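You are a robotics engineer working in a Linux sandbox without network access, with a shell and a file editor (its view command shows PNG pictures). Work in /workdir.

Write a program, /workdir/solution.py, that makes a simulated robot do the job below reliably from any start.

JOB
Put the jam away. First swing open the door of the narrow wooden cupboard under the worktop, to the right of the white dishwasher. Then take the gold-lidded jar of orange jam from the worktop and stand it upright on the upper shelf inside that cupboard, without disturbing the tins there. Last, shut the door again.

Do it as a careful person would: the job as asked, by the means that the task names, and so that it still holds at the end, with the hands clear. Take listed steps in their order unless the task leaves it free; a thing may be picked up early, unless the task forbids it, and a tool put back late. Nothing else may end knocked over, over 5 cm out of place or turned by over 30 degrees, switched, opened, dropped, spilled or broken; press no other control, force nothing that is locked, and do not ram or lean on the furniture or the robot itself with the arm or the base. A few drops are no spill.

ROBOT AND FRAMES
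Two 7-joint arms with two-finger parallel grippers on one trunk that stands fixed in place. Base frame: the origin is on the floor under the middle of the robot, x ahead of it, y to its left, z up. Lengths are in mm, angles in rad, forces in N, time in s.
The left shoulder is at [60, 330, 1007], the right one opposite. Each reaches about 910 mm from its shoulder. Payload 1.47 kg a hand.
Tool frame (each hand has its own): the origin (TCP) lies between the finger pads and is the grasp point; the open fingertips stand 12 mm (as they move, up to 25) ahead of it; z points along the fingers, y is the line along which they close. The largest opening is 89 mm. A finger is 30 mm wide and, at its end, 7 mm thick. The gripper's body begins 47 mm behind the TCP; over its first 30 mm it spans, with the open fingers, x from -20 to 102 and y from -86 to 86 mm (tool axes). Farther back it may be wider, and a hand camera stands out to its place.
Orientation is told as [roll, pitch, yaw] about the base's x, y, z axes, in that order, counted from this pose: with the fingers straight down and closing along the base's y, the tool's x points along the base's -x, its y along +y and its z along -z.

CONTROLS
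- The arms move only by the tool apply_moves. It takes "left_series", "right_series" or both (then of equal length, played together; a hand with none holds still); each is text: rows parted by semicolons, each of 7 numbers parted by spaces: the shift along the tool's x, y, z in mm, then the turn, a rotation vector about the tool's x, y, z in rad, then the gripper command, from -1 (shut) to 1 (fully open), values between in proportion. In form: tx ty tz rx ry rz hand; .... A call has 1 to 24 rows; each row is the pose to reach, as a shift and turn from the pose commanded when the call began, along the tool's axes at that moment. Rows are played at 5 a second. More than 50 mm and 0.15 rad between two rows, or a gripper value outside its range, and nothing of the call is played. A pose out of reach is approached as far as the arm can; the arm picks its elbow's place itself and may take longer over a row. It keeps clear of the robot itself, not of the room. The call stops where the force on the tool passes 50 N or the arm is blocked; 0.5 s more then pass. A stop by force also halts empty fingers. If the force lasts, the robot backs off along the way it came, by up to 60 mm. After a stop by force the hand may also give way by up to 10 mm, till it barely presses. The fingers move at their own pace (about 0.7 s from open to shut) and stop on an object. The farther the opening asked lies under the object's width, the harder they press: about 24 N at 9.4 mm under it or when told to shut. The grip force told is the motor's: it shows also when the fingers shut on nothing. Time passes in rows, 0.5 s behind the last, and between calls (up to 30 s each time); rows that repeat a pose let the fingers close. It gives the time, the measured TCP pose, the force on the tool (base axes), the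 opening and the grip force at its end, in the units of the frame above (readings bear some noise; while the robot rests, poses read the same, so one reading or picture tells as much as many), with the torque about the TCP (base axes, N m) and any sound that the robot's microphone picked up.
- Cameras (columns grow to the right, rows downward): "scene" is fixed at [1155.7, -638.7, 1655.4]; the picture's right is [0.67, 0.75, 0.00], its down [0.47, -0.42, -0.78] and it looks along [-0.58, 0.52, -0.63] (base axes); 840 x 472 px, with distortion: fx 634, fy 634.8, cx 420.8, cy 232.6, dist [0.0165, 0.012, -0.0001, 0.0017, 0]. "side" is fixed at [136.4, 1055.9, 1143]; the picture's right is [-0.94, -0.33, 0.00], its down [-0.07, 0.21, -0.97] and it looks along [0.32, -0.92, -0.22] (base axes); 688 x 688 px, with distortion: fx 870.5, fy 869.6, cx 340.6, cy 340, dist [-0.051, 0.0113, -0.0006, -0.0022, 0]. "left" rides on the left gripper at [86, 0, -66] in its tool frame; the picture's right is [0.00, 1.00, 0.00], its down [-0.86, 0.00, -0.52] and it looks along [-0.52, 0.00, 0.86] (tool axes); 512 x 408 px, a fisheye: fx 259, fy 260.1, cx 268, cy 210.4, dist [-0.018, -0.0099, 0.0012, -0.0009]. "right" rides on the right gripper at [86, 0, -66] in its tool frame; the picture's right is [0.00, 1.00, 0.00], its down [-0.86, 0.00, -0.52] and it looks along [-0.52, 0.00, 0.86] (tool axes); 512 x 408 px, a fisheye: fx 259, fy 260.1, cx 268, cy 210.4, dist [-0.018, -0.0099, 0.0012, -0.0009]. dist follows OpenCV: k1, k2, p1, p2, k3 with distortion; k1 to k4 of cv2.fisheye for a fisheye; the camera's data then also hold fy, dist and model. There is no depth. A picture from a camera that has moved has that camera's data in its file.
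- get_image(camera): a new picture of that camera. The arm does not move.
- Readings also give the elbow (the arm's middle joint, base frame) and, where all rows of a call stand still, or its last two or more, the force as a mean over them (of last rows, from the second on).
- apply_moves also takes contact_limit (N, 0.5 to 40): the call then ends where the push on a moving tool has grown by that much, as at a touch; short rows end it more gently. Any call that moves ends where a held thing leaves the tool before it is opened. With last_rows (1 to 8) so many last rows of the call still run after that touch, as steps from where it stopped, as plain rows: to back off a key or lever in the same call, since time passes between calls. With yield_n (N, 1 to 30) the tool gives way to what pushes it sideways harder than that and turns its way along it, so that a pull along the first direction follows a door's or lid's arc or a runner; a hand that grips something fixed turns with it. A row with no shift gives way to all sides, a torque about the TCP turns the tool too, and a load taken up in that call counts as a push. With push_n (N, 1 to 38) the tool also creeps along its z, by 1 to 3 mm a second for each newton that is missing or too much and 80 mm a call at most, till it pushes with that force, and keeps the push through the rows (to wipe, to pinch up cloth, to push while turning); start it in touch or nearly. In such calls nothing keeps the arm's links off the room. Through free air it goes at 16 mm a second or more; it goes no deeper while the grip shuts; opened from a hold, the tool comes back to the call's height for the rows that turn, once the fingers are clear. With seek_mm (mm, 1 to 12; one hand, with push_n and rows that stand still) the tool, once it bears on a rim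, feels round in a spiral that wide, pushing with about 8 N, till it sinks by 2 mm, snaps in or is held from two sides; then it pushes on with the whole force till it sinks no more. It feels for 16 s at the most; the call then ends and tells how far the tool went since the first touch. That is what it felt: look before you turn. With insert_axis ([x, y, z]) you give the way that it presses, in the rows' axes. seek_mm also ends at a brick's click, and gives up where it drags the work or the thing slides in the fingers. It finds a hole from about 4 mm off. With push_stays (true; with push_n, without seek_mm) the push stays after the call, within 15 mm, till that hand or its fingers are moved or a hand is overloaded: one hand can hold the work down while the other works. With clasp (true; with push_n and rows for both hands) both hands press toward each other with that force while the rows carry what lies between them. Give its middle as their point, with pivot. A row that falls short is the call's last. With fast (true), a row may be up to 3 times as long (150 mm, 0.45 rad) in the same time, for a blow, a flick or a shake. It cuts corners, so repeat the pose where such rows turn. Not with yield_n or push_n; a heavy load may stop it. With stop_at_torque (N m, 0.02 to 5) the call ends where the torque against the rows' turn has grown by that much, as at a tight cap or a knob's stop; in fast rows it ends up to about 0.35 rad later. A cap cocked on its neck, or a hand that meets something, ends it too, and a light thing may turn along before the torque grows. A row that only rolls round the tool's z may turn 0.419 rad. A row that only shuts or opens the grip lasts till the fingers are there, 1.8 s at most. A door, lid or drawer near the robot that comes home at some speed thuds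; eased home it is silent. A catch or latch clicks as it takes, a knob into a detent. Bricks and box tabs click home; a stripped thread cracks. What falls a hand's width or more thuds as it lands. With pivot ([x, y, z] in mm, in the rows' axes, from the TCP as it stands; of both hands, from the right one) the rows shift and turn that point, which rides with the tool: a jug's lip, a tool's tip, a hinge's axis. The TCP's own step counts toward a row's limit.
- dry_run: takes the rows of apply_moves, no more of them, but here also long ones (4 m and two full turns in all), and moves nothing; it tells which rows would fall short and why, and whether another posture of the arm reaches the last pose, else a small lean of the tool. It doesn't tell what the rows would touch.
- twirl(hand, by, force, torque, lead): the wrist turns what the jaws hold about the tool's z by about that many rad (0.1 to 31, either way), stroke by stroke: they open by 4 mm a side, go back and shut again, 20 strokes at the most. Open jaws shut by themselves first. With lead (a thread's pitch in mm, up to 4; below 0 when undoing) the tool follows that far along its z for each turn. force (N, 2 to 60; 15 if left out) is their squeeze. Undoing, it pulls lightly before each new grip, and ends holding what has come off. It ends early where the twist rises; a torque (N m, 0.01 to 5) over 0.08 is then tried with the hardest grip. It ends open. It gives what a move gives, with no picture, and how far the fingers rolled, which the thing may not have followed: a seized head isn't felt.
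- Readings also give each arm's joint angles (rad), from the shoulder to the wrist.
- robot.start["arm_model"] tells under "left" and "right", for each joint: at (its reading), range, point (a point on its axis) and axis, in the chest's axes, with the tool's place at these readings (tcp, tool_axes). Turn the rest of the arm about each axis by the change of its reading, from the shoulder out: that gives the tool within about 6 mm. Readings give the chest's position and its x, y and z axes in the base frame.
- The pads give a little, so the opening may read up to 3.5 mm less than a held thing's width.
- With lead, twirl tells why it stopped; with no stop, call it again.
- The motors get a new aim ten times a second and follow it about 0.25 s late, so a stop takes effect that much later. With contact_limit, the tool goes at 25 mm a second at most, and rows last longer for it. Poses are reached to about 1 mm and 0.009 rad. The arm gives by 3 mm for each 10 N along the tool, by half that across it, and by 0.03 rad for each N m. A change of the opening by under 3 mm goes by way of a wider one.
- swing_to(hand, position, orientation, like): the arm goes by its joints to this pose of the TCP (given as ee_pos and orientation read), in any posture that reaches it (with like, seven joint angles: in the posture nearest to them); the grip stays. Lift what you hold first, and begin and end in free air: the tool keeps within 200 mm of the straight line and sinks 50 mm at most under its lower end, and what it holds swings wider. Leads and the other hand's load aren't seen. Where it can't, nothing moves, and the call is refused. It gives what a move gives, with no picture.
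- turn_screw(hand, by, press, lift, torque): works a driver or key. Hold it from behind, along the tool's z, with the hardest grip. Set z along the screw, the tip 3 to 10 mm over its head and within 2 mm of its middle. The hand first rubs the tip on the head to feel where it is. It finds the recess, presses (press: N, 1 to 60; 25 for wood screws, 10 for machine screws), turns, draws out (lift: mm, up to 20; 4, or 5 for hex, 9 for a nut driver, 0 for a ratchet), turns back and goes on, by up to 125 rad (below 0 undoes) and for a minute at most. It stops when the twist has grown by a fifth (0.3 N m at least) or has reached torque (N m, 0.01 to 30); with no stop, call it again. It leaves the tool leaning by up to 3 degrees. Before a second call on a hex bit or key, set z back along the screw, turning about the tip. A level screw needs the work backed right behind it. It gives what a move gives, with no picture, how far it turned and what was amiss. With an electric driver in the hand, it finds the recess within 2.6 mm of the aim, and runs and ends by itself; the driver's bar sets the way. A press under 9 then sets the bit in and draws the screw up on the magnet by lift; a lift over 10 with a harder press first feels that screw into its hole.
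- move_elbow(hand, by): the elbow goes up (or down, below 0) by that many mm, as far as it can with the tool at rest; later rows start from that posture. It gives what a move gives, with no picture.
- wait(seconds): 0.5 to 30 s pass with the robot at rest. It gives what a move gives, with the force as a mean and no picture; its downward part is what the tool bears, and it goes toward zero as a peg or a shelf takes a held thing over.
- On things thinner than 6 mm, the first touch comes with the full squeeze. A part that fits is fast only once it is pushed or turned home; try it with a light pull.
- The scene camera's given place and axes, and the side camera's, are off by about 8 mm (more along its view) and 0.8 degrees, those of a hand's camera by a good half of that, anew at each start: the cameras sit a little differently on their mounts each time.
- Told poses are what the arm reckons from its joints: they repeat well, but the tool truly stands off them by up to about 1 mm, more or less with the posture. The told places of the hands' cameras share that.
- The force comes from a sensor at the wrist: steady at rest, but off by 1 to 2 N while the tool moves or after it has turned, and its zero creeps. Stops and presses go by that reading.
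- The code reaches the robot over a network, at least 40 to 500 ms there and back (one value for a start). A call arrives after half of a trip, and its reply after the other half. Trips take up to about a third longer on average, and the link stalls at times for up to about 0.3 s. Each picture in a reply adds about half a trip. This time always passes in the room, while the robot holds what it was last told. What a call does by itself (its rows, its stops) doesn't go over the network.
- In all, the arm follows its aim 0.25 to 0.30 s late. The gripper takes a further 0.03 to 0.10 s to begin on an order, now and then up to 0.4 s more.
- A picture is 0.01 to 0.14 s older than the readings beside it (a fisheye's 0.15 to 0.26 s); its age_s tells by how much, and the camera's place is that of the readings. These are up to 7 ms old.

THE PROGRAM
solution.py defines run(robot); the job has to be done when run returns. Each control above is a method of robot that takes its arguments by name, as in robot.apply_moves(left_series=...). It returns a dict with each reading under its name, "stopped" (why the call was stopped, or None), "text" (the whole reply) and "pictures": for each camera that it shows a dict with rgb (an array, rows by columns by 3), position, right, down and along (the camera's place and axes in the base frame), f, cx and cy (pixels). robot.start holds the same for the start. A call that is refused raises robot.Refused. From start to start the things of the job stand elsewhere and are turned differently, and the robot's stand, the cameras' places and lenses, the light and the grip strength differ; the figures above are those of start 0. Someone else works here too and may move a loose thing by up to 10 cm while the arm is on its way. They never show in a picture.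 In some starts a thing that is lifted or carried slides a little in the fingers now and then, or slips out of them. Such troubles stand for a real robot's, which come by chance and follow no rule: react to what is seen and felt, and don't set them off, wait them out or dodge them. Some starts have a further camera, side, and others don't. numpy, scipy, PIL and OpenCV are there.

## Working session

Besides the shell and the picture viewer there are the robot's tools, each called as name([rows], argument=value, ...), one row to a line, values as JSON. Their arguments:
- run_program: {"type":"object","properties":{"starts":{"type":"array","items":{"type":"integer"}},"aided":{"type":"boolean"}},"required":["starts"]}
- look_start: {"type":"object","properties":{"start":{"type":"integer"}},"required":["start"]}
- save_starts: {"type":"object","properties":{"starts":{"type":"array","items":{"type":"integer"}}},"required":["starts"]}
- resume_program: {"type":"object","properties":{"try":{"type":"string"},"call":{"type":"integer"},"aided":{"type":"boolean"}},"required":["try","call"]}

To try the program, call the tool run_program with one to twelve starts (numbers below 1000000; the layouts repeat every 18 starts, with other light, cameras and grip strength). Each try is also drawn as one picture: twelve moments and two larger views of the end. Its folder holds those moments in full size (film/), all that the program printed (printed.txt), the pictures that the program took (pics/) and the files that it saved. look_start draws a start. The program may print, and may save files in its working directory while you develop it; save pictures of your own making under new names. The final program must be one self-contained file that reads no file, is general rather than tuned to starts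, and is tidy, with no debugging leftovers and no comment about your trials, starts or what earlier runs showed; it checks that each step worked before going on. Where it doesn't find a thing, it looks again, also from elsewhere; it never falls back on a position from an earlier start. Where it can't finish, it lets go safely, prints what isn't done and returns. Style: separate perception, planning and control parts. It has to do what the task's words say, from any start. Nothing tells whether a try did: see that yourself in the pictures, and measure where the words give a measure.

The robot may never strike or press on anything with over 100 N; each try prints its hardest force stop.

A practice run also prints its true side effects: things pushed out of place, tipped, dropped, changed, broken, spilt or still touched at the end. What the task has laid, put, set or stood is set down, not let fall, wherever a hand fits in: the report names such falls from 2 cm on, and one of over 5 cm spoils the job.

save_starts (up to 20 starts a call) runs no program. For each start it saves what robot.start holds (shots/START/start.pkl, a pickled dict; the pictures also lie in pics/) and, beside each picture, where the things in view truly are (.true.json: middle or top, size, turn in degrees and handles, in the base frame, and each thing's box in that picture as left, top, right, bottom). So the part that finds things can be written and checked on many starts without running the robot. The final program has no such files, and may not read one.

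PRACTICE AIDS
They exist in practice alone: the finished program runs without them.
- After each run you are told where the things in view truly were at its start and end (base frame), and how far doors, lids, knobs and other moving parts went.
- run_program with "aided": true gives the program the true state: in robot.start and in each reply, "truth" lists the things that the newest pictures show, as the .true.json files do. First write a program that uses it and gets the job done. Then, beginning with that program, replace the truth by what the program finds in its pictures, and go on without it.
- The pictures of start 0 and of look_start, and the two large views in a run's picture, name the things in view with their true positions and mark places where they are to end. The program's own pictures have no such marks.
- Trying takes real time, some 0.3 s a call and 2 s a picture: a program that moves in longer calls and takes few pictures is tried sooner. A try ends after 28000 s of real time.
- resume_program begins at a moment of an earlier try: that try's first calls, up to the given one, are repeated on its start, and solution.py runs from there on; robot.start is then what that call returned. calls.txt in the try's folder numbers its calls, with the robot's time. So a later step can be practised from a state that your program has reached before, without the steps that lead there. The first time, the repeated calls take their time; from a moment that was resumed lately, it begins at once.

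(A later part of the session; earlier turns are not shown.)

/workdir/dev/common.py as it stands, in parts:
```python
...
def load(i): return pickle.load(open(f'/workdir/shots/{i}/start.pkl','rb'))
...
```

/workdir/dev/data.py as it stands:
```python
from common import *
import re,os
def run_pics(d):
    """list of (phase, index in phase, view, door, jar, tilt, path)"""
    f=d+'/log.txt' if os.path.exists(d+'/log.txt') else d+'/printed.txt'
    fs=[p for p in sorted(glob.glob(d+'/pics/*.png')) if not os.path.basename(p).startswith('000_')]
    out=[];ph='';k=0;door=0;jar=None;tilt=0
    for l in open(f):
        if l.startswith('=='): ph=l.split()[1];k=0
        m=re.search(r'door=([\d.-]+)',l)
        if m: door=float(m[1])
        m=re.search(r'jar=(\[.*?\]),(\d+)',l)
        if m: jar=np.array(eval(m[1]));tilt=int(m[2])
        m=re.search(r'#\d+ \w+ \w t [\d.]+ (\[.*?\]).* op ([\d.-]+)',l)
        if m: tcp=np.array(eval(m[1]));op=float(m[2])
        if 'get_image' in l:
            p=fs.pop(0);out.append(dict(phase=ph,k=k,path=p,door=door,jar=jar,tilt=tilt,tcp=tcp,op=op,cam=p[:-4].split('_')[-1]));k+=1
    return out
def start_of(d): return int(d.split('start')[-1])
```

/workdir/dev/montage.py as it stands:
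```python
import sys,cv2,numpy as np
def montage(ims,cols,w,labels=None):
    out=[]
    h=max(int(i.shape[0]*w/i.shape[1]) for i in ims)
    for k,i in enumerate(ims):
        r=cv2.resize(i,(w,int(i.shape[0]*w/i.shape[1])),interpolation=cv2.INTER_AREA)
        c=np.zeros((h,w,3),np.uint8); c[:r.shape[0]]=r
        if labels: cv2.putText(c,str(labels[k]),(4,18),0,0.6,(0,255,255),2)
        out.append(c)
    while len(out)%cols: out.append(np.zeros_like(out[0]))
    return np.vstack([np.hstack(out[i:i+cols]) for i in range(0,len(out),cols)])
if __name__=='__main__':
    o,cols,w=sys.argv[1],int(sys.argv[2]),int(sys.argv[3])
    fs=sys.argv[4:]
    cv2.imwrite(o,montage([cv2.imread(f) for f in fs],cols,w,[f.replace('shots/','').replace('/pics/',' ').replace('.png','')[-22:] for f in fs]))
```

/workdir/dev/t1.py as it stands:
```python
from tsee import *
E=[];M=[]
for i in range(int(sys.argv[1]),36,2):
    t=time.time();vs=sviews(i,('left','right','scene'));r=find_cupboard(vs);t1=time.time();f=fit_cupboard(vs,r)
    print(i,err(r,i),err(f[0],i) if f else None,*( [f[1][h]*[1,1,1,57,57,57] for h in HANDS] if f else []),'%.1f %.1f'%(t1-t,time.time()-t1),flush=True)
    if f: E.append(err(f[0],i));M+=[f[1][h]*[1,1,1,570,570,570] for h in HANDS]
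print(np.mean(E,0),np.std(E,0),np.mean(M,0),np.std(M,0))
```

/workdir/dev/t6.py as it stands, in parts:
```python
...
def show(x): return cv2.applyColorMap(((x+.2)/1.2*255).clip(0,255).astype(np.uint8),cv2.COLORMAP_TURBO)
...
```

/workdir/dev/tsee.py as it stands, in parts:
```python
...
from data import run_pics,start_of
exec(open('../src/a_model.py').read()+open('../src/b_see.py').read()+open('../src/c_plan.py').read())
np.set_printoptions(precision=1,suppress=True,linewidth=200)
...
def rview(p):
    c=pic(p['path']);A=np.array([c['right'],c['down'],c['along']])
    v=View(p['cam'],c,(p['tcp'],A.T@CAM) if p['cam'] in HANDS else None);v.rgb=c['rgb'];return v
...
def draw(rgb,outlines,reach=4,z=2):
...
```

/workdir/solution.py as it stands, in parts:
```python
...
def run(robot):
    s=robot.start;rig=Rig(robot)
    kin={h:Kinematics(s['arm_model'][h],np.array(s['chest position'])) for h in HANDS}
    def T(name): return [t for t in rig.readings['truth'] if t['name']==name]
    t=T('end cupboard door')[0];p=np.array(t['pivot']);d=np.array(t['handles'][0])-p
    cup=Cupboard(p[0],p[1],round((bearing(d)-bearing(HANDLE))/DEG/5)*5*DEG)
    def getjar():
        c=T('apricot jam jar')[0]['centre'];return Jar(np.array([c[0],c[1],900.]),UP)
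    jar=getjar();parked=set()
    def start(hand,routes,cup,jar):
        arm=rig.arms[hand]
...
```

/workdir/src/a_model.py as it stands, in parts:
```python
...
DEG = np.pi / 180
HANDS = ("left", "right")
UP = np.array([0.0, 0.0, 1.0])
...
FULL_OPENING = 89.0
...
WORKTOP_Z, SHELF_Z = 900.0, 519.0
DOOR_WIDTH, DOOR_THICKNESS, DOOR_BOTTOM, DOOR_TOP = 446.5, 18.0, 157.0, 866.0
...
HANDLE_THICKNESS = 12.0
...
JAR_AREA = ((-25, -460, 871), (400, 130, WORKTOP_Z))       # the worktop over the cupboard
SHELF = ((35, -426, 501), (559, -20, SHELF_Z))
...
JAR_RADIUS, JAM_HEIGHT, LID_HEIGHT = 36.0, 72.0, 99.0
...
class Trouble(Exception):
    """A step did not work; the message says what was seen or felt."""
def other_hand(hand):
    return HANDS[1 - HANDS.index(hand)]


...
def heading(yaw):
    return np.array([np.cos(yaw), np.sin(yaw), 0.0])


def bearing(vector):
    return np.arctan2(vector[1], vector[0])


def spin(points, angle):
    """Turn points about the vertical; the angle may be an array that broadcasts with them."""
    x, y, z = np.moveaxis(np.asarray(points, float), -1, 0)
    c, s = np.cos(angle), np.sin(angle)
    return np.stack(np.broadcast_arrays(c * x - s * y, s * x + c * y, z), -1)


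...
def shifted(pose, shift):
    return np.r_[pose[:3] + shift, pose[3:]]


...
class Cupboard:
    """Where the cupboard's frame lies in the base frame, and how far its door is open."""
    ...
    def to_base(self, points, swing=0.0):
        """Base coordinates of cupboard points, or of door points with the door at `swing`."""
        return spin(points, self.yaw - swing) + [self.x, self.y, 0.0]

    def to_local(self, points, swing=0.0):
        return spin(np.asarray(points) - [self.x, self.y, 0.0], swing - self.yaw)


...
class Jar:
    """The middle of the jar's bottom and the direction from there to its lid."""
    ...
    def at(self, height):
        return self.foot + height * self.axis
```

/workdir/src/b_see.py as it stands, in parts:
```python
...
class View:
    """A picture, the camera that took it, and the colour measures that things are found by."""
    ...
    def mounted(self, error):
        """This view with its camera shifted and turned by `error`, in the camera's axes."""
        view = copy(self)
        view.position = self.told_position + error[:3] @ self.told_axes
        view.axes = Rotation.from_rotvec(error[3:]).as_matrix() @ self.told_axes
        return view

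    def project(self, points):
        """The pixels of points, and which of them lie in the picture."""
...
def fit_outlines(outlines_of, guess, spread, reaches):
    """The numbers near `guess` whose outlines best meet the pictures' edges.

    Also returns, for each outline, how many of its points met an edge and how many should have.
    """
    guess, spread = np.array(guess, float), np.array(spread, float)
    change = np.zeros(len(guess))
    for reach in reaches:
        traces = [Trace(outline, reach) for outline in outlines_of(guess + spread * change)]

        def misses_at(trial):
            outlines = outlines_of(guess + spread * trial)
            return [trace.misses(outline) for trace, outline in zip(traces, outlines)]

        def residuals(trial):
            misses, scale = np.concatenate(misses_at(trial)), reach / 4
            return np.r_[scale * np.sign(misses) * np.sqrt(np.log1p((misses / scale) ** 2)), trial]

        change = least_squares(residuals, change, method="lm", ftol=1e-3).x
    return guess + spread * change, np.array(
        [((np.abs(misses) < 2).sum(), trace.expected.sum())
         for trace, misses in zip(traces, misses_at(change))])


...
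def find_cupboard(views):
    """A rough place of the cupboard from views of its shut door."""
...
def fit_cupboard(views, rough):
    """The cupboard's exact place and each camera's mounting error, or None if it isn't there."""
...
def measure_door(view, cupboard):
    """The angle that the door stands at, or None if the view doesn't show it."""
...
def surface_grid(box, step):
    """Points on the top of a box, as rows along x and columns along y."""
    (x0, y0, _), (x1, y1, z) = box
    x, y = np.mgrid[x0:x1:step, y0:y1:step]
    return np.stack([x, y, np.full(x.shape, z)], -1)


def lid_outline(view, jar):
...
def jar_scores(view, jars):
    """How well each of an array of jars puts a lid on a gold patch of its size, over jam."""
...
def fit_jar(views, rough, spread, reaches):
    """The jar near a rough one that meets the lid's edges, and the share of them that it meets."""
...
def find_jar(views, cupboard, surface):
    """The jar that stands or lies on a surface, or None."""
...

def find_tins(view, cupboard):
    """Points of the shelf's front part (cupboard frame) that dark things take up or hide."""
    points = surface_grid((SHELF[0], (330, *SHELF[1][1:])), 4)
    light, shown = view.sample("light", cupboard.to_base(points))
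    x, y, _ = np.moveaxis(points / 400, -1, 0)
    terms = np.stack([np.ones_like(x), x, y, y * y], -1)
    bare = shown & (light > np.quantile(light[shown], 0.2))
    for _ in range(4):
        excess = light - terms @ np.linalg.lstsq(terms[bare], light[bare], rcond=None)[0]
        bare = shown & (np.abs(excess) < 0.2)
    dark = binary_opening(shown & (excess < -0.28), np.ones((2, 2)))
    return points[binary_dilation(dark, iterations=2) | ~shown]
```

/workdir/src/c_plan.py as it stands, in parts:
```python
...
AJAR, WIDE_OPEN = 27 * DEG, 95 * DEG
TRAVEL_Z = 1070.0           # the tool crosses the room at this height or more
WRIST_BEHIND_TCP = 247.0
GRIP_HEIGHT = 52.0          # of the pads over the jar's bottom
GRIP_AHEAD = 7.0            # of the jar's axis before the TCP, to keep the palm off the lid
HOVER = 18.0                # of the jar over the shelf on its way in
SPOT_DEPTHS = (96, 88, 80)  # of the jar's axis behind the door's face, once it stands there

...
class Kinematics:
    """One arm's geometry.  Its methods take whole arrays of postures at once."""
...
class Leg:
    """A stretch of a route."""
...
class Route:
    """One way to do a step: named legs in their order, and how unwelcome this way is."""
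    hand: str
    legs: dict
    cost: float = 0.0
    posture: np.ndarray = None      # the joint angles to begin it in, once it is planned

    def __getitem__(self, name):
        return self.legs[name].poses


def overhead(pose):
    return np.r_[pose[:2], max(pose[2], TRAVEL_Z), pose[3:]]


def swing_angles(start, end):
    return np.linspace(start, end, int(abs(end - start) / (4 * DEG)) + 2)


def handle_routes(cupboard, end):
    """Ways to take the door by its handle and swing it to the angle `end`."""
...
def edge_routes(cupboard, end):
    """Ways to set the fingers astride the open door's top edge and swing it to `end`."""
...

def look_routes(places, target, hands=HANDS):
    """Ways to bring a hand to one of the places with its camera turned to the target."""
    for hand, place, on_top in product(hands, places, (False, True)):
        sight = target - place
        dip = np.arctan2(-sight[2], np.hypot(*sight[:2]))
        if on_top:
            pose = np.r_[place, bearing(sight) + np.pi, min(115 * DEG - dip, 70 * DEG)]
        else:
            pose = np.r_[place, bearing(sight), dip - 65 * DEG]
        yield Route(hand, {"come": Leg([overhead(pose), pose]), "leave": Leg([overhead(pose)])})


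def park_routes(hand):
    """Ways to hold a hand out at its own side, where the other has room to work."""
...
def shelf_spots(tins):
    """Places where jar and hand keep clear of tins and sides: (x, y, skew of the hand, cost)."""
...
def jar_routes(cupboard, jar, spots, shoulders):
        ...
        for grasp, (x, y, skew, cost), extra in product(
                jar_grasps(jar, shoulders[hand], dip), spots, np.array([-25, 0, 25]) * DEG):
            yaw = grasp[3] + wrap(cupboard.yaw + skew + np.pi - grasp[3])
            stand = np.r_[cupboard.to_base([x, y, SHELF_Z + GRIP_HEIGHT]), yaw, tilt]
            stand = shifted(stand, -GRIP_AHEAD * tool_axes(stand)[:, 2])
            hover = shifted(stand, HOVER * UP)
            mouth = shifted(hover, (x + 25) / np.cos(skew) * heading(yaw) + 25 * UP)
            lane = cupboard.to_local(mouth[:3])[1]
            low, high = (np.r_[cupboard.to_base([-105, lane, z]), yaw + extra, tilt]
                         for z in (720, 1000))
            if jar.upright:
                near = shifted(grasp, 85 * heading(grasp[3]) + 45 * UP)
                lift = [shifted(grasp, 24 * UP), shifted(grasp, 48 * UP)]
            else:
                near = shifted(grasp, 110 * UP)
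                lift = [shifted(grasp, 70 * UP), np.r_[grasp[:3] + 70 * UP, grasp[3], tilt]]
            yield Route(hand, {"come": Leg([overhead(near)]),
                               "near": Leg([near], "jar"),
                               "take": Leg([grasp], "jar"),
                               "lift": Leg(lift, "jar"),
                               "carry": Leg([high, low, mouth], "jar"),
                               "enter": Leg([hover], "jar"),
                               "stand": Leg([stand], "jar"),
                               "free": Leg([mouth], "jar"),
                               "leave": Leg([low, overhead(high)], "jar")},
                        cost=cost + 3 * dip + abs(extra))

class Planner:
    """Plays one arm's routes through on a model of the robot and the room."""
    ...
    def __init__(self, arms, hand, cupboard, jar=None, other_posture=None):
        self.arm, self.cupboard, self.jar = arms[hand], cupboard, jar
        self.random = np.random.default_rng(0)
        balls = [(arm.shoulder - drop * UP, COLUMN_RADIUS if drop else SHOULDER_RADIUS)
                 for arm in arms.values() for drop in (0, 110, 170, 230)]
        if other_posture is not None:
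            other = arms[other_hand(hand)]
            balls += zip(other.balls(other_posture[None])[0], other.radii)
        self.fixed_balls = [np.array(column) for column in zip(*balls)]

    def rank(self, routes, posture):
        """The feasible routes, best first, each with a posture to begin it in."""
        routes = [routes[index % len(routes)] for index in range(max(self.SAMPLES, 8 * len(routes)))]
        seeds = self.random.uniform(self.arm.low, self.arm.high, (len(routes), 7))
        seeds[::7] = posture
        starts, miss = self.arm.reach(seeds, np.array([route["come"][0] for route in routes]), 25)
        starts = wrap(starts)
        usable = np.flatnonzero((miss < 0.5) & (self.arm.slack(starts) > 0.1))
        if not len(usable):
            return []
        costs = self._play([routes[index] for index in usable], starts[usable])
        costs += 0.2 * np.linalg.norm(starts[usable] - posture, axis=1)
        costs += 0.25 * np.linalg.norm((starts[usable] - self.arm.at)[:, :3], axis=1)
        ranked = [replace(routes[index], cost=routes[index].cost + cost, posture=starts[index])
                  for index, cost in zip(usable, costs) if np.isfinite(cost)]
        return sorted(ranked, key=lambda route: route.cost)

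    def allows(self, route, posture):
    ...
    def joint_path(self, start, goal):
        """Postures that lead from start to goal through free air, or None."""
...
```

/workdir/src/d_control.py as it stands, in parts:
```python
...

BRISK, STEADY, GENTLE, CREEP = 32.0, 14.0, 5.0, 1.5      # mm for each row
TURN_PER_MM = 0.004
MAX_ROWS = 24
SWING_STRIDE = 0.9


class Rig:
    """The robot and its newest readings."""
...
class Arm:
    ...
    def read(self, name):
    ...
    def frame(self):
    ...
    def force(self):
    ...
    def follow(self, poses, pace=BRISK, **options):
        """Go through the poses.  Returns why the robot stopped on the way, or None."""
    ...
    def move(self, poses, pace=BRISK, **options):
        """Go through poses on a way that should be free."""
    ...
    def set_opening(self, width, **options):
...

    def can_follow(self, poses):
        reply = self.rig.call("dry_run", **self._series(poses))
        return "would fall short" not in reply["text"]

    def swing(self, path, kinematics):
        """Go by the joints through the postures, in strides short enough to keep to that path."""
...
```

```bash
cd /workdir && python3 - <<'E'
c=open('src/c_plan.py').read()
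c=c.replace('''    posture: np.ndarray = None      # the joint angles to begin it in, once it is planned

    def __getitem__(self, name):
        return self.legs[name].poses
''','''    number: int = None              # its place among the routes that it was chosen from
    posture: np.ndarray = None      # the joint angles to begin it in

    def __getitem__(self, name):
        return self.legs[name].poses

    @property
    def waypoints(self):
        """Its poses, with the door's arc thinned out."""
        return [pose for leg in self.legs.values()
                for pose in (leg.poses if leg.door is None else leg.poses[::-2][::-1])]
''')
c=c.replace('''def swing_angles(''','''def way_out(cupboard, pose):
    """Poses that lead out from under the worktop and up to where the tool can travel."""
    x, y, z = cupboard.to_local(pose[:3])
    outside = np.r_[cupboard.to_base([min(x, AISLE) if z < WORKTOP_Z else x, y, z]), pose[3:]]
    return [outside, overhead(outside)]


def swing_angles(''')
c=c.replace("WRIST_BEHIND_TCP = 247.0\n","AISLE = -105.0              # the cupboard x at which the tool passes the worktop's edge\n")
c=c.replace("[-105, lane, z]","[AISLE, lane, z]")
c=c.replace('''def look_routes(places, target, hands=HANDS):
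    """Ways to bring a hand to one of the places with its camera turned to the target."""
    for hand, place, on_top in product(hands, places, (False, True)):
''','''def look_routes(places, target):
    """Ways to bring a hand to one of the places with its camera turned to the target."""
    for hand, place, on_top in product(HANDS, places, (False, True)):
''')
c=c.replace('''                near = shifted(grasp, 85 * heading(grasp[3]) + 45 * UP)
''','''                near = shifted(grasp, 90 * heading(grasp[3]) + 50 * UP)
                close = shifted(grasp, 54 * heading(grasp[3]) + 20 * UP)
''').replace('''                near = shifted(grasp, 110 * UP)
''','''                near, close = shifted(grasp, 95 * UP), shifted(grasp, 60 * UP)
''').replace('''                               "take": Leg([grasp], "jar"),''','''                               "close": Leg([close], "jar"),
                               "take": Leg([grasp], "jar"),''')
c=c.replace('''        self.arm, self.cupboard, self.jar = arms[hand], cupboard, jar
''','''        self.hand, self.arm, self.cupboard, self.jar = hand, arms[hand], cupboard, jar
''')
c=c.replace('''        """The feasible routes, best first, each with a posture to begin it in."""
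        routes = [routes[index % len(routes)] for index in range(max(self.SAMPLES, 8 * len(routes)))]
''','''        """This arm's feasible routes, best first, each with a posture to begin it in."""
        routes = [replace(route, number=number) for number, route in enumerate(routes)
                  if route.hand == self.hand]
        routes *= max(self.SAMPLES // len(routes), 12)
''')
open('src/c_plan.py','w').write(c.rstrip('\n')+'\n\n\n')
b=open('src/b_see.py').read()
b=b.replace('''    """Points of the shelf's front part (cupboard frame) that dark things take up or hide."""
    points = surface_grid((SHELF[0], (330, *SHELF[1][1:])), 4)
''','''    """The shelf's points (cupboard frame) that aren't seen to be bare, or None if no tin shows."""
    points = surface_grid(SHELF, 4)[:100]
''').replace('''    return points[binary_dilation(dark, iterations=2) | ~shown]
''','''    return points[binary_dilation(dark, iterations=2) | ~shown] if dark.sum() > 80 else None
''')
b=b.replace('''def find_tins(''','''def measure_held_jar(view):
    """The upright jar between the fingers of the hand that took the view, or None."""
    offsets = np.array(list(product(range(-24, 25, 4), range(-24, 25, 4), range(-104, -35, 4))))
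    jars = Jar(view.tool[0] + offsets, np.tile(UP, (len(offsets), 1)))
    scores = jar_scores(view, jars)
    rough = Jar(jars.foot[scores > scores.max() - 0.05].mean(0), UP)
    jar, share = fit_jar([view], rough, [10, 10, 10, 0.02, 0.02, 0], (30, 16, 8, 4))
    return jar if share > 0.4 else None


def find_tins(''')
open('src/b_see.py','w').write(b)
d=open('src/d_control.py').read()
d=d.replace("BRISK, STEADY, GENTLE, CREEP = 32.0, 14.0, 5.0, 1.5      # mm for each row","BRISK, LADEN, STEADY, GENTLE, CREEP = 32.0, 24.0, 14.0, 8.0, 1.6      # mm for each row")
d=d.replace('''    def can_follow(''','''    def lower_to_touch(self, depth):
        """Lower what is held, by `depth` at most, until a surface bears it."""
        lowest, laden = shifted(self.pose, -depth * UP), self.force[2]
        for _ in range(4):
            self.follow([lowest], CREEP, contact_limit=TOUCH)
            if self.force[2] - laden > TOUCH:
                return
        raise Trouble("the jar was lowered but met no surface")

    def can_follow(''')
d=d.replace("SWING_STRIDE = 0.9\n","SWING_STRIDE = 0.9\nTOUCH = 3.0                 # N\n")
d=d.replace("corners","stations")
open('src/d_control.py','w').write(d.rstrip('\n')+'\n\n\n')
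E
cat > src/e_job.py <<'E'
# ======================================================================================
# The job
# ======================================================================================

TRIES = 6
DOOR_TOLERANCE = 2 * DEG
HANDLE_OPENING, EDGE_OPENING = 42.0, 25.0
LEAST_JAR_GRIP = 45.0       # shut fingers that stand wider than this hold the jar
MOST_SAG = 20.0             # the jar is gripped anew if it has slid down by more on being lifted

# Where to look from (groups of places, tried in turn) and what to look at; cupboard frame.
WORKTOP_LOOKS = ([[(-110, -330, 1120), (-110, -230, 1120)], [(-40, -120, 1160), (-40, -60, 1160)],
                  [(0, -480, 1140), (-50, -430, 1180)]], (130, -280, 950))
SHELF_LOOKS = ([[(-110, -290, 690), (-110, -210, 690)], [(-120, -250, 760), (-120, -170, 760)],
                [(-140, -340, 730), (-160, -260, 820)]], (120, -230, SHELF_Z))


class Job:
    """Does the steps, checks each, and keeps what is known of cupboard, tins and jar."""

    def __init__(self, robot):
        start = robot.start
        self.rig = Rig(robot)
        self.kinematics = {hand: Kinematics(start["arm_model"][hand], start["chest position"])
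                           for hand in HANDS}
        self.cupboard = self.spots = self.jar = None
        self.arm = None                 # the arm at work
        self.grasp = None               # where the jar was last taken
        self.parked = set()
        self.mounts = {}
        self.fixed_cameras = [camera for camera in start["pictures"] if camera not in HANDS]
        self.shut_views = [self.view(*entry) for entry in start["pictures"].items()]

    # ---- looking ---------------------------------------------------------------------

    def view(self, camera, picture=None):
        picture = picture or self.rig.picture(camera)
        tool = self.rig.arms[camera].frame if camera in HANDS else None
        return View(camera, picture, tool).mounted(self.mounts.get(camera, np.zeros(6)))

    def search(self, looks, finder):
        """Look from one place after another until the finder gives something."""
        groups, target = looks
        for places in groups:
            route = self.begin(look_routes(*map(self.cupboard.to_base, (places, target))))
            if route:
                self.arm.move(route["come"])
                found = finder(self.view(route.hand))
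                self.arm.move(route["leave"])
                if found is not None:
                    return found
        return None

    def search_jar(self, looks, surface):
        return self.search(looks, lambda view: find_jar([view], self.cupboard, surface))

    def look_at_door(self):
        """Measure the door's angle, and take that over where it differs from the known one."""
        for camera in (self.arm.hand, *self.fixed_cameras):
            view = self.view(camera)
            angle = measure_door(view, self.cupboard)
            if angle is not None:
                if abs(angle - self.cupboard.door) > DOOR_TOLERANCE:
                    self.cupboard = replace(self.cupboard, door=max(angle, 0.0))
                return view
        raise Trouble("no camera shows the door")

    def check_door(self, angle):
        self.cupboard = replace(self.cupboard, door=angle)
        self.look_at_door()
        if self.cupboard.door != angle:
            raise Trouble(f"the door stands at {self.cupboard.door / DEG:.0f} degrees, "
                          f"not at {angle / DEG:.0f}")

    def jar_offset(self):
        """How far the jar is from its proper place between the fingers."""
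        jar = measure_held_jar(self.view(self.arm.hand))
        if jar is None:
            raise Trouble("the hand's camera shows no upright jar between the fingers")
        position, axes = self.arm.frame
        return jar.at(GRIP_HEIGHT) - position - GRIP_AHEAD * axes[:, 2]

    # ---- getting about ---------------------------------------------------------------

    def planner(self, hand, alone=False):
        other_posture = None if alone else self.rig.arms[other_hand(hand)].posture
        return Planner(self.kinematics, hand, self.cupboard, self.jar, other_posture)

    def begin(self, routes):
        """Choose a route, park the other arm and go to the route's beginning; None if none fits."""
        routes = list(routes)
        best = [route for hand, arm in self.rig.arms.items()
                for route in self.planner(hand, alone=True).rank(routes, arm.posture)[:1]]
        for choice in sorted(best, key=lambda route: route.cost + (route.hand in self.parked)):
            idle = other_hand(choice.hand)
            if idle not in self.parked and self.bring_arm(idle, park_routes(idle)):
                self.parked.add(idle)
            self.parked.discard(choice.hand)
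            route = self.bring_arm(choice.hand, routes)
            if route:
                return route
        return None

    def bring_arm(self, hand, routes):
        """Swing an arm to the best route that it can follow from the posture it arrives in."""
        self.arm, planner = self.rig.arms[hand], self.planner(hand)
        for route in planner.rank(routes, self.arm.posture)[:8]:
            path = planner.joint_path(self.arm.posture, route.posture)
            if path:
                self.arm.swing(path, self.kinematics[hand])
                if planner.allows(route, self.arm.posture) and self.arm.can_follow(route.waypoints):
                    return route
        return None

    def grip(self, thing, width, tolerance, **options):
        self.arm.set_opening(0, **options)
        if abs(self.arm.opening - width) > tolerance:
            raise Trouble(f"the fingers shut to {self.arm.opening:.0f} mm, "
                          f"but {thing} is {width:.0f} mm wide")

    def back_off(self):
        """Let go without dropping anything, and lift the working hand clear."""
        arm = self.arm
        if arm is None:
            return
        if self.grasp is not None and arm.grip < 0 and arm.opening > LEAST_JAR_GRIP:
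            if np.linalg.norm((arm.pose - self.grasp)[:2]) > 10:
                arm.move([*way_out(self.cupboard, arm.pose), shifted(self.grasp, 55 * UP)], STEADY)
            arm.lower_to_touch(arm.pose[2] - self.grasp[2] + 10)
        self.grasp = None
        arm.set_opening(arm.opening + 30)
        if arm.pose[2] < TRAVEL_Z - 10:
            free = shifted(arm.pose, -70 * arm.frame[1][:, 2])
            arm.move([free, *way_out(self.cupboard, free)], STEADY)
        arm.set_opening(FULL_OPENING)

    def attempt(self, step):
        for tries_left in reversed(range(TRIES)):
            try:
                return step()
            except Trouble as trouble:
                self.back_off()
                if not tries_left:
                    raise
                print(f"Trying again: {trouble}.")

    # ---- the room --------------------------------------------------------------------

    def survey(self):
        for yaw in (None, 0.0, -40 * DEG, 40 * DEG):
            if yaw is not None:
                for hand, arm in self.rig.arms.items():
                    arm.follow([np.r_[arm.pose[:2], TRAVEL_Z + 90, yaw, -15 * DEG]])
                    self.shut_views.append(self.view(hand))
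            fit = fit_cupboard(self.shut_views, find_cupboard(self.shut_views))
            if fit:
                break
        else:
            raise Trouble("no picture shows the cupboard's door")
        self.cupboard, self.mounts = fit
        views = [view.mounted(self.mounts[view.camera]) for view in self.shut_views]
        self.jar = (find_jar(views, self.cupboard, JAR_AREA)
                    or self.search_jar(WORKTOP_LOOKS, JAR_AREA))
        if self.jar is None:
            raise Trouble("no picture shows the jar on the worktop")

    def inspect_shelf(self):
        tins = self.search(SHELF_LOOKS, lambda view: find_tins(view, self.cupboard))
        if tins is None:
            raise Trouble("no picture shows where the tins stand")
        self.spots = shelf_spots(tins)
        if not self.spots:
            raise Trouble("the picture shows no room for jar and hand beside the tins")

    # ---- the door --------------------------------------------------------------------

    def open_door(self):
        if self.cupboard.door < AJAR - DOOR_TOLERANCE:
            self.swing_by_handle(AJAR)
        if self.cupboard.door < WIDE_OPEN - 2 * DOOR_TOLERANCE:
            self.swing_by_edge(WIDE_OPEN)

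    def shut_door(self):
        if self.cupboard.door > AJAR + 2 * DOOR_TOLERANCE:
            self.swing_by_edge(AJAR)
        if self.cupboard.door > DOOR_TOLERANCE:
            self.swing_by_handle(0.0)

    def swing_by_handle(self, end):
        route = self.begin(handle_routes(self.cupboard, end))
        if route is None:
            raise Trouble("neither arm has a free way to the door's handle")
        arm = self.arm
        views = [self.confirm_door()]
        arm.move(route["come"])
        if self.cupboard.door == 0:
            views += [*self.shut_views, self.view(arm.hand)]
            fit = fit_cupboard(views, self.cupboard)
            if fit:
                self.cupboard, self.mounts = fit
                route = list(handle_routes(self.cupboard, end))[route.number]
        arm.set_opening(HANDLE_OPENING)
        arm.move(route["take"], STEADY)
        self.grip("the handle", HANDLE_THICKNESS, 4, yield_n=4)
        if end > 0:
            arm.move(route["swing"], GENTLE)
        else:
            *arc, home = route["swing"]
            arm.move([arm.pose, *arc], GENTLE)
            arm.follow([home, shifted(home, 8 * heading(self.cupboard.yaw))], CREEP, contact_limit=8)
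        arm.set_opening(HANDLE_OPENING)
        arm.move(route["free"], STEADY)
        arm.set_opening(FULL_OPENING)
        arm.move(route["leave"])
        self.check_door(end)

    def swing_by_edge(self, end):
        """Swing the door by its top edge, in stages if no arm can follow it all the way."""
        route = self.begin(edge_routes(self.cupboard, end))
        if route is None:
            if abs(end - self.cupboard.door) < 20 * DEG:
                raise Trouble("neither arm has a free way to the door's top edge")
            self.swing_by_edge((self.cupboard.door + end) / 2)
            self.swing_by_edge(end)
            return
        arm = self.arm
        self.confirm_door()
        arm.move(route["come"])
        arm.move(route["take"], STEADY)
        self.grip("the door", DOOR_THICKNESS, 4)
        arm.set_opening(EDGE_OPENING)
        arm.move(route["swing"], STEADY)
        self.grip("the door", DOOR_THICKNESS, 4)
        arm.set_opening(FULL_OPENING)
        arm.move(route["free"] + route["leave"])
        self.check_door(end)

    # ---- the jar ---------------------------------------------------------------------

    def put_jar_away(self):
        if self.jar is None:
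            self.jar = (find_jar([self.view(self.arm.hand)], self.cupboard, JAR_AREA)
                        or self.search_jar(WORKTOP_LOOKS, JAR_AREA)
                        or self.search_jar(SHELF_LOOKS, SHELF))
        if self.jar is None:
            raise Trouble("no picture shows the jar on the worktop or on the shelf")
        if self.jar.foot[2] > DOOR_TOP:
            self.stand_jar(self.take_jar())
        if not self.jar.upright:
            raise Trouble("the jar lies on its side on the shelf")

    def jar_routes(self):
        shoulders = {hand: arm.shoulder for hand, arm in self.kinematics.items()}
        return list(jar_routes(self.cupboard, self.jar, self.spots, shoulders))

    def take_jar(self):
        """Close in on the jar, aiming anew at each station, grip it and lift it."""
        route = self.begin(self.jar_routes())
        if route is None:
            raise Trouble("neither arm has a free way from the jar to the shelf")
        arm = self.arm
        for legs, leeway in ((("come", "near"), 30), (("close",), 15), (("take",), 8)):
            known = self.jar
            self.jar = find_jar([self.view(arm.hand)], self.cupboard, JAR_AREA)
            if self.jar is None:
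                raise Trouble("the hand's camera doesn't show the jar where it was")
            moved = max(np.linalg.norm(self.jar.at(height) - known.at(height))
                        for height in (0, LID_HEIGHT))
            if moved > leeway:
                raise Trouble(f"the jar is {moved:.0f} mm from where it was last seen")
            route = self.jar_routes()[route.number]
            arm.move([pose for leg in legs for pose in route[leg]], STEADY)
        self.jar = None
        offset = np.linalg.norm(self.jar_offset())
        if offset > 12:
            raise Trouble(f"the jar is {offset:.0f} mm from the middle of the fingers")
        self.grasp = arm.pose
        self.grip("the jar", 2 * JAR_RADIUS, 6)
        arm.move(route["lift"], STEADY)
        sag = -self.jar_offset()[2]
        if sag > MOST_SAG:
            raise Trouble(f"the jar has slid {sag:.0f} mm down in the fingers")
        return route

    def stand_jar(self, route):
        """Carry the jar into the cupboard, set it down by touch and see that it stands there."""
        arm = self.arm
        arm.move(route["carry"], LADEN)
        sag = -self.jar_offset()[2]
        arm.move([shifted(pose, sag * UP) for pose in (arm.pose, *route["enter"])], STEADY)
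        arm.lower_to_touch(HOVER + 12)
        arm.set_opening(FULL_OPENING)
        arm.move(route["free"], STEADY)
        self.jar = find_jar([self.view(arm.hand)], self.cupboard, SHELF)
        arm.move(route["leave"])
        if self.jar is None:
            raise Trouble("the hand's camera doesn't show the jar on the shelf")


def run(robot):
    job = Job(robot)
    steps = {"finding the cupboard and the jar": job.survey,
             "opening the door": job.open_door,
             "finding room on the upper shelf": job.inspect_shelf,
             "standing the jar there": job.put_jar_away,
             "shutting the door": job.shut_door}
    for done, step in enumerate(steps.values()):
        try:
            job.attempt(step)
        except Trouble as trouble:
            print(f"Stopped: {trouble}.  Not done: {', '.join(list(steps)[done:])}.")
            return
    print("Done: the jar stands on the upper shelf and the door is shut.")
E
python3 - <<'E'
e=open('/workdir/src/e_job.py').read()
i=e.index("    def look_at_door");j=e.index("    def jar_offset")
e=e[:i]+'''    def check_door(self, expected):
        """Return a view that shows the door at the expected angle; else note the angle seen."""
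        self.cupboard = replace(self.cupboard, door=expected)
        for camera in (self.arm.hand, *self.fixed_cameras):
            view = self.view(camera)
            angle = measure_door(view, self.cupboard)
            if angle is None:
                continue
            if abs(angle - expected) < DOOR_TOLERANCE:
                return view
            self.cupboard = replace(self.cupboard, door=angle if angle > DOOR_TOLERANCE else 0.0)
            raise Trouble(f"the door stands at {angle / DEG:.0f} degrees, not {expected / DEG:.0f}")
        raise Trouble("no camera shows the door")

'''+e[j:]
e=e.replace("self.confirm_door()","self.check_door(self.cupboard.door)")
open('/workdir/src/e_job.py','w').write(e)
E
cat > dev/log.py <<'E'


np.set_printoptions(precision=2,suppress=True,linewidth=200)
import builtins
_logf=open('log.txt','w')
def print(*a,**k):
    builtins.print(*a,**k,file=_logf,flush=True)
    if not str(a[0]).startswith(('  #','==','->')): builtins.print(*a,**k)
_call=Rig.call
def _logged(self,control,**a):
    try: r=_call(self,control,**a)
    except Trouble as e:
        print('  #REFUSED',e);raise
    Rig.n=getattr(Rig,'n',0)+1
    h=a.get('hand') or a.get('camera') or ('left' if 'left_series' in a else 'right')
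    tr=' '.join(f"door={t['now']}" if 'door' in t['name'] and 'cupboard' in t['name'] else f"jar={t['centre']},{t['tilt']}" if 'jam' in t['name'] else '' for t in r.get('truth',[])).strip()
    if control in('get_image','dry_run'): print(f'  #{Rig.n}',control,h,r['text'][:260] if control=='dry_run' else '',tr)
    else:
        extra={k:v for k,v in r.items() if not k.startswith(('left_','right_','chest','left joints','right joints','head pan','stopped in')) and k not in('text','pictures','truth','time','stopped')}
        print(f'  #{Rig.n}',control[:5],h[0],'t',r['time'],r[h+'_ee_pos'],'F',r[h+'_wrist_force'],'T',r[h+'_torque'],'op',r[h+'_opening'],r[h+'_gripper_force'],'q',np.array(r[h+'_joint angles']),('dq %.2f'%np.abs(np.array(a['like'])-r[h+'_joint angles']).max()) if 'like' in a else '',r['stopped'] or '',extra or '',tr)
    return r
Rig.call=_logged
def _spy(owner,name,show,before=False):
    f=owner[name] if isinstance(owner,dict) else getattr(owner,name)
    def g(*a,**k):
        if before: print('==',name)
        r=f(*a,**k)
        if show: print('->',name,None if r is None else show(r))
        return r
    owner.__setitem__(name,g) if isinstance(owner,dict) else setattr(owner,name,g)
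for _n in 'survey inspect_shelf swing_by_handle swing_by_edge take_jar stand_jar back_off search_jar'.split(): _spy(Job,_n,None,True)
_spy(Job,'jar_offset',str);_spy(Job,'bring_arm',lambda r:f'{r.hand} {r.cost:.1f} {r.posture}');_spy(Planner,'allows',str)
_spy(globals(),'fit_cupboard',lambda r:repr(([round(float(v),4) for v in r[0].__dict__.values()],{k:v.round(4).tolist() for k,v in r[1].items()})))
_spy(globals(),'measure_door',lambda r:round(r/DEG,1));_spy(globals(),'find_jar',str);_spy(globals(),'shelf_spots',lambda r:np.round(r,1).tolist())
E
cat > dev/build.sh <<'E'
cd /workdir; cat src/a_model.py src/b_see.py src/c_plan.py src/d_control.py src/e_job.py "$@" > solution.py; python3 -m py_compile solution.py && wc -l solution.py; rm -rf __pycache__
E
sh dev/build.sh dev/log.py
cd dev; cat > t10.py <<'E'
from tsee import *
import pickle
M=pickle.load(open('mounts.pkl','rb'))
runs={start_of(d):d for d in sorted(glob.glob('../runs/00[45]*'))}
ims=[]
for i,d in runs.items():
    c=Cupboard(*M[i][0]);m=M[i][1];out=[];al=run_pics(d)
    ps=[p for p in al if p['phase']=='jar']
    if not ps: continue
    for k in range(0,9):
        p=ps[k];v=rview(p).mounted(m[p['cam']]);t=time.time();j=measure_held_jar(v)
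        yaw=bearing(v.tool[1][:,2])
        out.append('None' if j is None else f"{spin(j.at(51)-p['jar'],-yaw)}")
    print(i,*out,round(time.time()-t,2))
    p=[p for p in al if p['phase']=='look'][0];v=rview(p).mounted(m[p['cam']]);T=find_tins(v,c);t=time.time();print('    ',np.round(shelf_spots(T),1).tolist(),time.time()-t)
    im=v.rgb[:,:,::-1].copy()
    for q in v.project(c.to_base(T))[0].round().astype(int): cv2.circle(im,tuple(q.tolist()),0,(0,0,255))
    ims.append(im)
cv2.imwrite('o.png',montage(ims,4,480))
E
export OMP_NUM_THREADS=1; sed "s/sviews(i,('left','right','scene'))/sviews(i)/; s/range(int(sys.argv\[1\]),36,2)/range(36)/" t1.py > t1b.py; (python3 t1b.py | cut -c1-50 > a.txt & python3 t10.py; wait); cat a.txt
```

```text
1337 solution.py
1 [-3.4 -0.9  5. ] [ 2.  -0.9 -1.1] [ 1.9 -0.6  0.2] [ 2.4 -0.3 -0.9] [ 2.3  0.5 -0.5] [ 1.9 -0.6 -0.1] [ 2.2 -0.9  0.1] [ 1.4 -0.7  0.4] None 0.1
     [[96.0, -280.0, -0.5, 0.5], [96.0, -280.0, -0.3, 0.3], [96.0, -280.0, 0.0, 0.0], [96.0, -280.0, 0.3, 0.3], [96.0, -220.0, -0.5, 0.5], [96.0, -220.0, -0.3, 0.3], [96.0, -220.0, 0.0, 0.0], [96.0, -220.0, 0.3, 0.3]] 0.09070539474487305
10 [-36.1   0.3  44. ] [-0.3  0.6 -1.4] [-0.1  1.  -2.7] [-0.   1.2 -2.6] [ 0.4  1.5 -3. ] [-0.6  0.1 -0.8] [-1.   0.5 -0.8] [-0.4  0.3 -0.3] [-1.4  0.4 -1.5] 0.09
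     [[96.0, -280.0, -0.5, 0.5], [96.0, -280.0, -0.3, 0.3], [96.0, -280.0, 0.0, 0.0], [96.0, -280.0, 0.3, 0.3], [96.0, -220.0, -0.5, 0.5], [96.0, -220.0, -0.3, 0.3], [96.0, -220.0, 0.0, 0.0], [96.0, -220.0, 0.3, 0.3]] 0.0906367301940918
13 [-30.2  -3.6  37. ] [ 1.6 -2.3 -0.7] [ 1.1 -2.2  0.4] [ 1.5 -1.9  0.2] [ 1.5 -2.1 -0.9] [ 0.4 -2.1 -0. ] [ 0.6 -1.1 -0.2] [ 0.6 -1.2  0.2] None 0.1
     [[96.0, -340.0, -0.5, 1.1], [96.0, -325.0, -0.3, 1.0], [96.0, -310.0, 0.0, 0.7], [96.0, -300.0, 0.3, 1.3], [80.0, -220.0, -0.5, 7.4], [80.0, -220.0, -0.3, 7.1], [80.0, -220.0, 0.0, 6.9], [80.0, -160.0, 0.3, 6.8]] 0.07202458381652832
14 [-31.9   1.   39.1] [-0.6 -0.2 -0.7] [-0.1 -0.3 -0.6] [ 0.4 -0.5 -0.8] [-0.7 -0.3 -0.8] [ 0.1 -1.3 -0.8] [-0.4  0.3 -0.8] [-1.1  0.3 -0.5] None 0.1
     [[96.0, -280.0, -0.5, 0.5], [96.0, -280.0, -0.3, 0.3], [96.0, -280.0, 0.0, 0.0], [96.0, -280.0, 0.3, 0.3], [96.0, -220.0, -0.5, 0.5], [96.0, -220.0, -0.3, 0.3], [96.0, -220.0, 0.0, 0.0], [96.0, -220.0, 0.3, 0.3]] 0.07949304580688477
15 [-10.6   1.6  12.5] [-1.4  0.4 -0.5] [-1.2  0.6 -0.4] [ 0.6  0.6 -0.2] [ 0.1  0.  -0.6] [ 0.7 -0.7 -1. ] [-0.6 -0.5 -0.4] [-0.5 -0.7  0.2] None 0.1
     [[96.0, -340.0, -0.5, 0.9], [96.0, -320.0, -0.3, 0.8], [96.0, -305.0, 0.0, 0.5], [96.0, -295.0, 0.3, 1.0], [80.0, -160.0, -0.5, 6.1], [80.0, -150.0, -0.3, 4.8], [80.0, -140.0, 0.0, 3.3], [80.0, -120.0, 0.3, 3.2]] 0.12433862686157227
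4 [-33.5  -2.3  40.1] [-0.   1.  -2.5] [  3.9   3.8 -12.5] [-1.6  0.4 -3.6] [-1.9  0.9 -2.5] [ 0.1 -4.1 -1.1] [-0.2 -3.7 -1.1] [ 0.5 -3.8 -1.5] [ 1.2 -1.8 -0.9] 0.09
     [[80.0, -345.0, -0.5, 2.6], [96.0, -330.0, -0.3, 1.9], [96.0, -320.0, 0.0, 2.0], [96.0, -305.0, 0.3, 2.0], [80.0, -140.0, 0.0, 6.9], [80.0, -110.0, 0.3, 5.8]] 0.1717672348022461
8 [-28.   -1.1  35.5] [ 0.7  0.2 -1.3] [ 2.   4.  -0.7] [2.2 2.3 0. ] [ 0.6  4.3 -1.5] [1.1 0.1 0. ] [ 1.4  1.  -0.4] [-0.2  0.3  0.7] [-0.5 -0.2 -0.7] 0.12
     [[96.0, -280.0, -0.5, 0.6], [96.0, -280.0, -0.3, 0.4], [96.0, -280.0, 0.0, 0.1], [96.0, -280.0, 0.3, 0.4], [96.0, -220.0, -0.5, 0.5], [96.0, -220.0, -0.3, 0.3], [96.0, -220.0, 0.0, 0.0], [96.0, -220.0, 0.3, 0.3]] 0.1325695514678955
9 [-23.9  -0.9  25.2] [ 0.4 -1.3 -1. ] [ 0.2 -0.9 -0.2] [ 0.2 -1.2 -0.3] [ 0.6 -1.4 -0.6] [ 0.1 -0.7 -1.2] [ 0.7 -1.  -0.8] [ 0.2 -0.4 -0.1] None 0.17
     [[80.0, -345.0, -0.3, 4.8], [96.0, -330.0, 0.0, 3.9], [96.0, -320.0, 0.3, 4.8]] 0.19649982452392578
0 [-9.3 13.5 -3.7] [-3.9 -0.7  0. ] [ 0.3  3.2  5.
1 [ 24.  -23.3   1.2] [-1.5 -0.8  0. ] [ 2.8  0.5 
2 [-19.3  26.   -3.7] [-0.9 -0.6  0.2] [4.2 1.8 2.
3 [-3.  -6.4 -2.5] [-2.2 -0.9  0.4] [ 0.9  2.5 -3.
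4 [-5.4 20.6 -5. ] [-0.5  1.8  0.1] [-5.2  2.2 -0.
5 [ 23.5 -11.7   1.3] [-1.5 -4.6  0. ] [ 1.1  1.6 
6 [ 34.6 -24.2   3.8] [-1.3 -0.1  0.2] [-2.5 -3.  
7 [  8.8 -13.8  -0. ] [-0.8  0.2  0.3] [-7.5 -2.8 
8 [-0.9 -0.7 -2.5] [-0.6  1.4  0.3] [-0.6  0.9  1.
9 [-9.  15.  -1.2] [-2.  -2.1 -0.1] [ 7.  -3.3 -0.
10 [-10.8  15.1  -5. ] [-1.6  0.4  0.2] [-3.4  2.4
11 [ -7.5 -15.    0. ] [-2.1  0.1  0.1] [ 2.3 -0.8
12 [14.1 -8.5 -0. ] [-2.8 -2.4  0.1] [ 4.  -0.9 -2
13 [12.5  7.5  0. ] [-5.9 -1.7  0.2] [-3.   1.3 -2
14 [ 23.5 -25.9   1.2] [-1.2  0.8  0.2] [-2.  -0.3
15 [-5.2 14.2 -2.5] [ 0.2 -1.1  0.2] [-3.9 -2.3  0
16 [-2.5 22.5  0. ] [-2.9  1.   0.7] [-2.  -0.1 -3
17 [-17.7 -12.8  -3.8] [-0.7 -0.2  0. ] [ 3.8 -4.1
18 [ 8.5 11.  -1.2] [-1.4 -1.   0.3] [-2.3  5.2 -2
19 [-1.5 16.  -1.3] [-2.1 -2.5 -0.1] [-2.2 -2.   3
20 [ -1.5 -14.   -1.3] [-1.5 -3.2  0.1] [ 3.3 -1. 
21 [-1.5 16.  -1.2] [-1.1 -1.   0.3] [-2.   3.2 -7
22 [25.1 -0.4 -0. ] [-1.1 -0.4  0.1] [ 4.7 -1.6 -0
23 [27.2 -7.   2.5] [-1.3 -1.2 -0. ] [-6.3 -1.6  7
24 [-2.9 17.1 -2.5] [-1.2 -0.3  0.2] [-1.   4.5  4
25 [-10.8 -23.4  -1.3] [-0.5  0.7  0.2] [ 2.1 -1. 
26 [ 2.4 34.  -5. ] [-0.4 -0.5  0.1] [-0.9 -0.5  2
27 [-10.4  17.1  -2.5] [-2.8 -1.2 -0. ] [ 6.   2.7
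28 [  8.5 -19.   -1.3] [-2.5 -0.1  0.2] [ -1.3   0
29 [-2.9 -5.4 -2.5] [-0.2 -1.6  0.1] [-2.  -0.7  1
30 [  5.1 -18.1  -1.3] [-0.7 -0.9  0.7] [-0.8 -4.6
31 [ 12.5 -22.5   0. ] [-4.9 -0.7  0.2] [ 4.4  2.5
32 [  9.2 -30.4  -0. ] [-0.8  0.6  0.1] [-1.8 -0.3
33 [ 5.4 14.2 -2.5] [-0.7  1.   0.2] [-1.1 -2.  -5
34 [20.  -7.5  0. ] [-2.7 -0.2  0.2] [-1.1  2.8 -0
35 [  3.9 -21.6  -0. ] [-0.5  1.7  0.1] [-6.4  0.1
[-1.6 -0.6  0.2] [1.3 1.3 0.2] [-0.1  0.1  0.4  0.
```

View /workdir/dev/o.png

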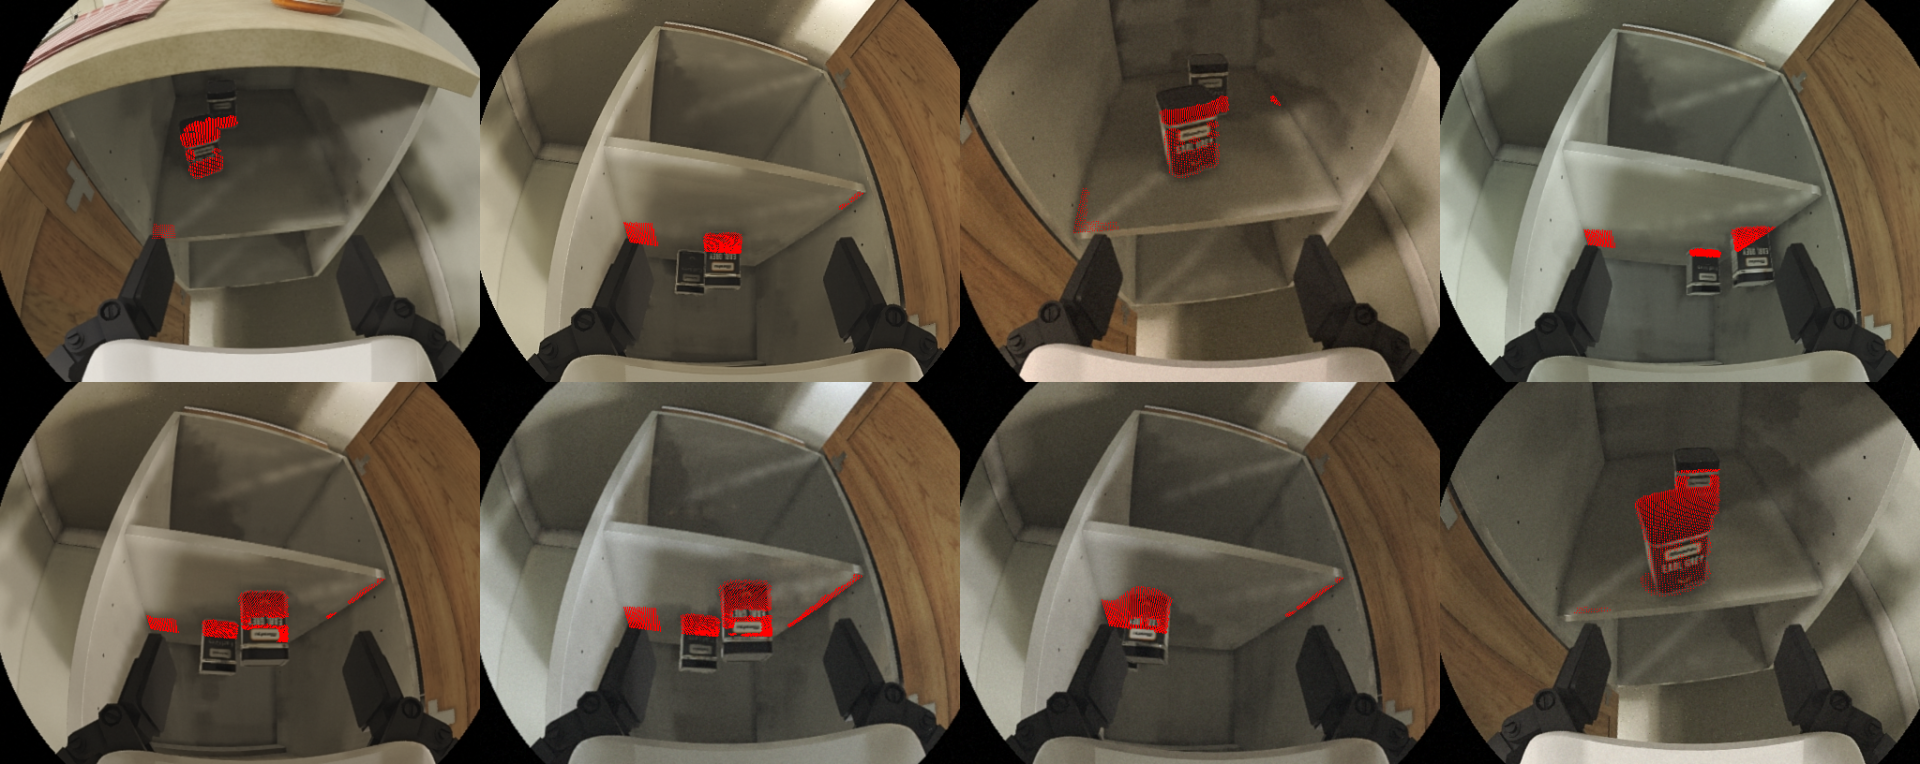

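```bash
cd /workdir/dev; cat > t11.py <<'E'
from tsee import *
import pickle
M=pickle.load(open('mounts.pkl','rb'))
runs={start_of(d):d for d in sorted(glob.glob('../runs/00[45]*'))}
ims=[]
for i,k in ((4,2),(4,5),(8,2),(8,4),(4,0),(8,1)):
    d=runs[i];c=Cupboard(*M[i][0]);m=M[i][1];p=[p for p in run_pics(d) if p['phase']=='jar'][k]
    v=rview(p).mounted(m[p['cam']]);j=measure_held_jar(v) if k>1 else find_jar([v],c,JAR_AREA);print(j,p['jar'])
    g=cv2.applyColorMap((v.channels['gold']/.6*255).astype(np.uint8),cv2.COLORMAP_BONE)
    ims+=[draw(x,[lid_outline(v,j)])[180:816,250:850] for x in (v.rgb,g)]
cv2.imwrite('o.png',montage(ims,4,480))
E
python3 t11.py
```

```text
Jar(foot=array([ 637.6, -201.3,  887.5]), axis=array([-0.,  0.,  1.])) [ 632. -199.  951.]
Jar(foot=array([ 439.3, -109.3,  554.9]), axis=array([0., 0., 1.])) [ 443. -106.  607.]
Jar(foot=array([ 516.3, -232.1,  899.5]), axis=array([-0. , -0.1,  1. ])) [ 511. -239.  951.]
Jar(foot=array([ 514.9, -232.3,  946.7]), axis=array([-0. , -0.1,  1. ])) [ 511. -240.  999.]
Jar(foot=array([ 630.9, -197.4,  899.3]), axis=array([0., 0., 1.])) [ 632. -199.  951.]
Jar(foot=array([ 511.8, -238.8,  898.7]), axis=array([0., 0., 1.])) [ 511. -239.  951.]
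```

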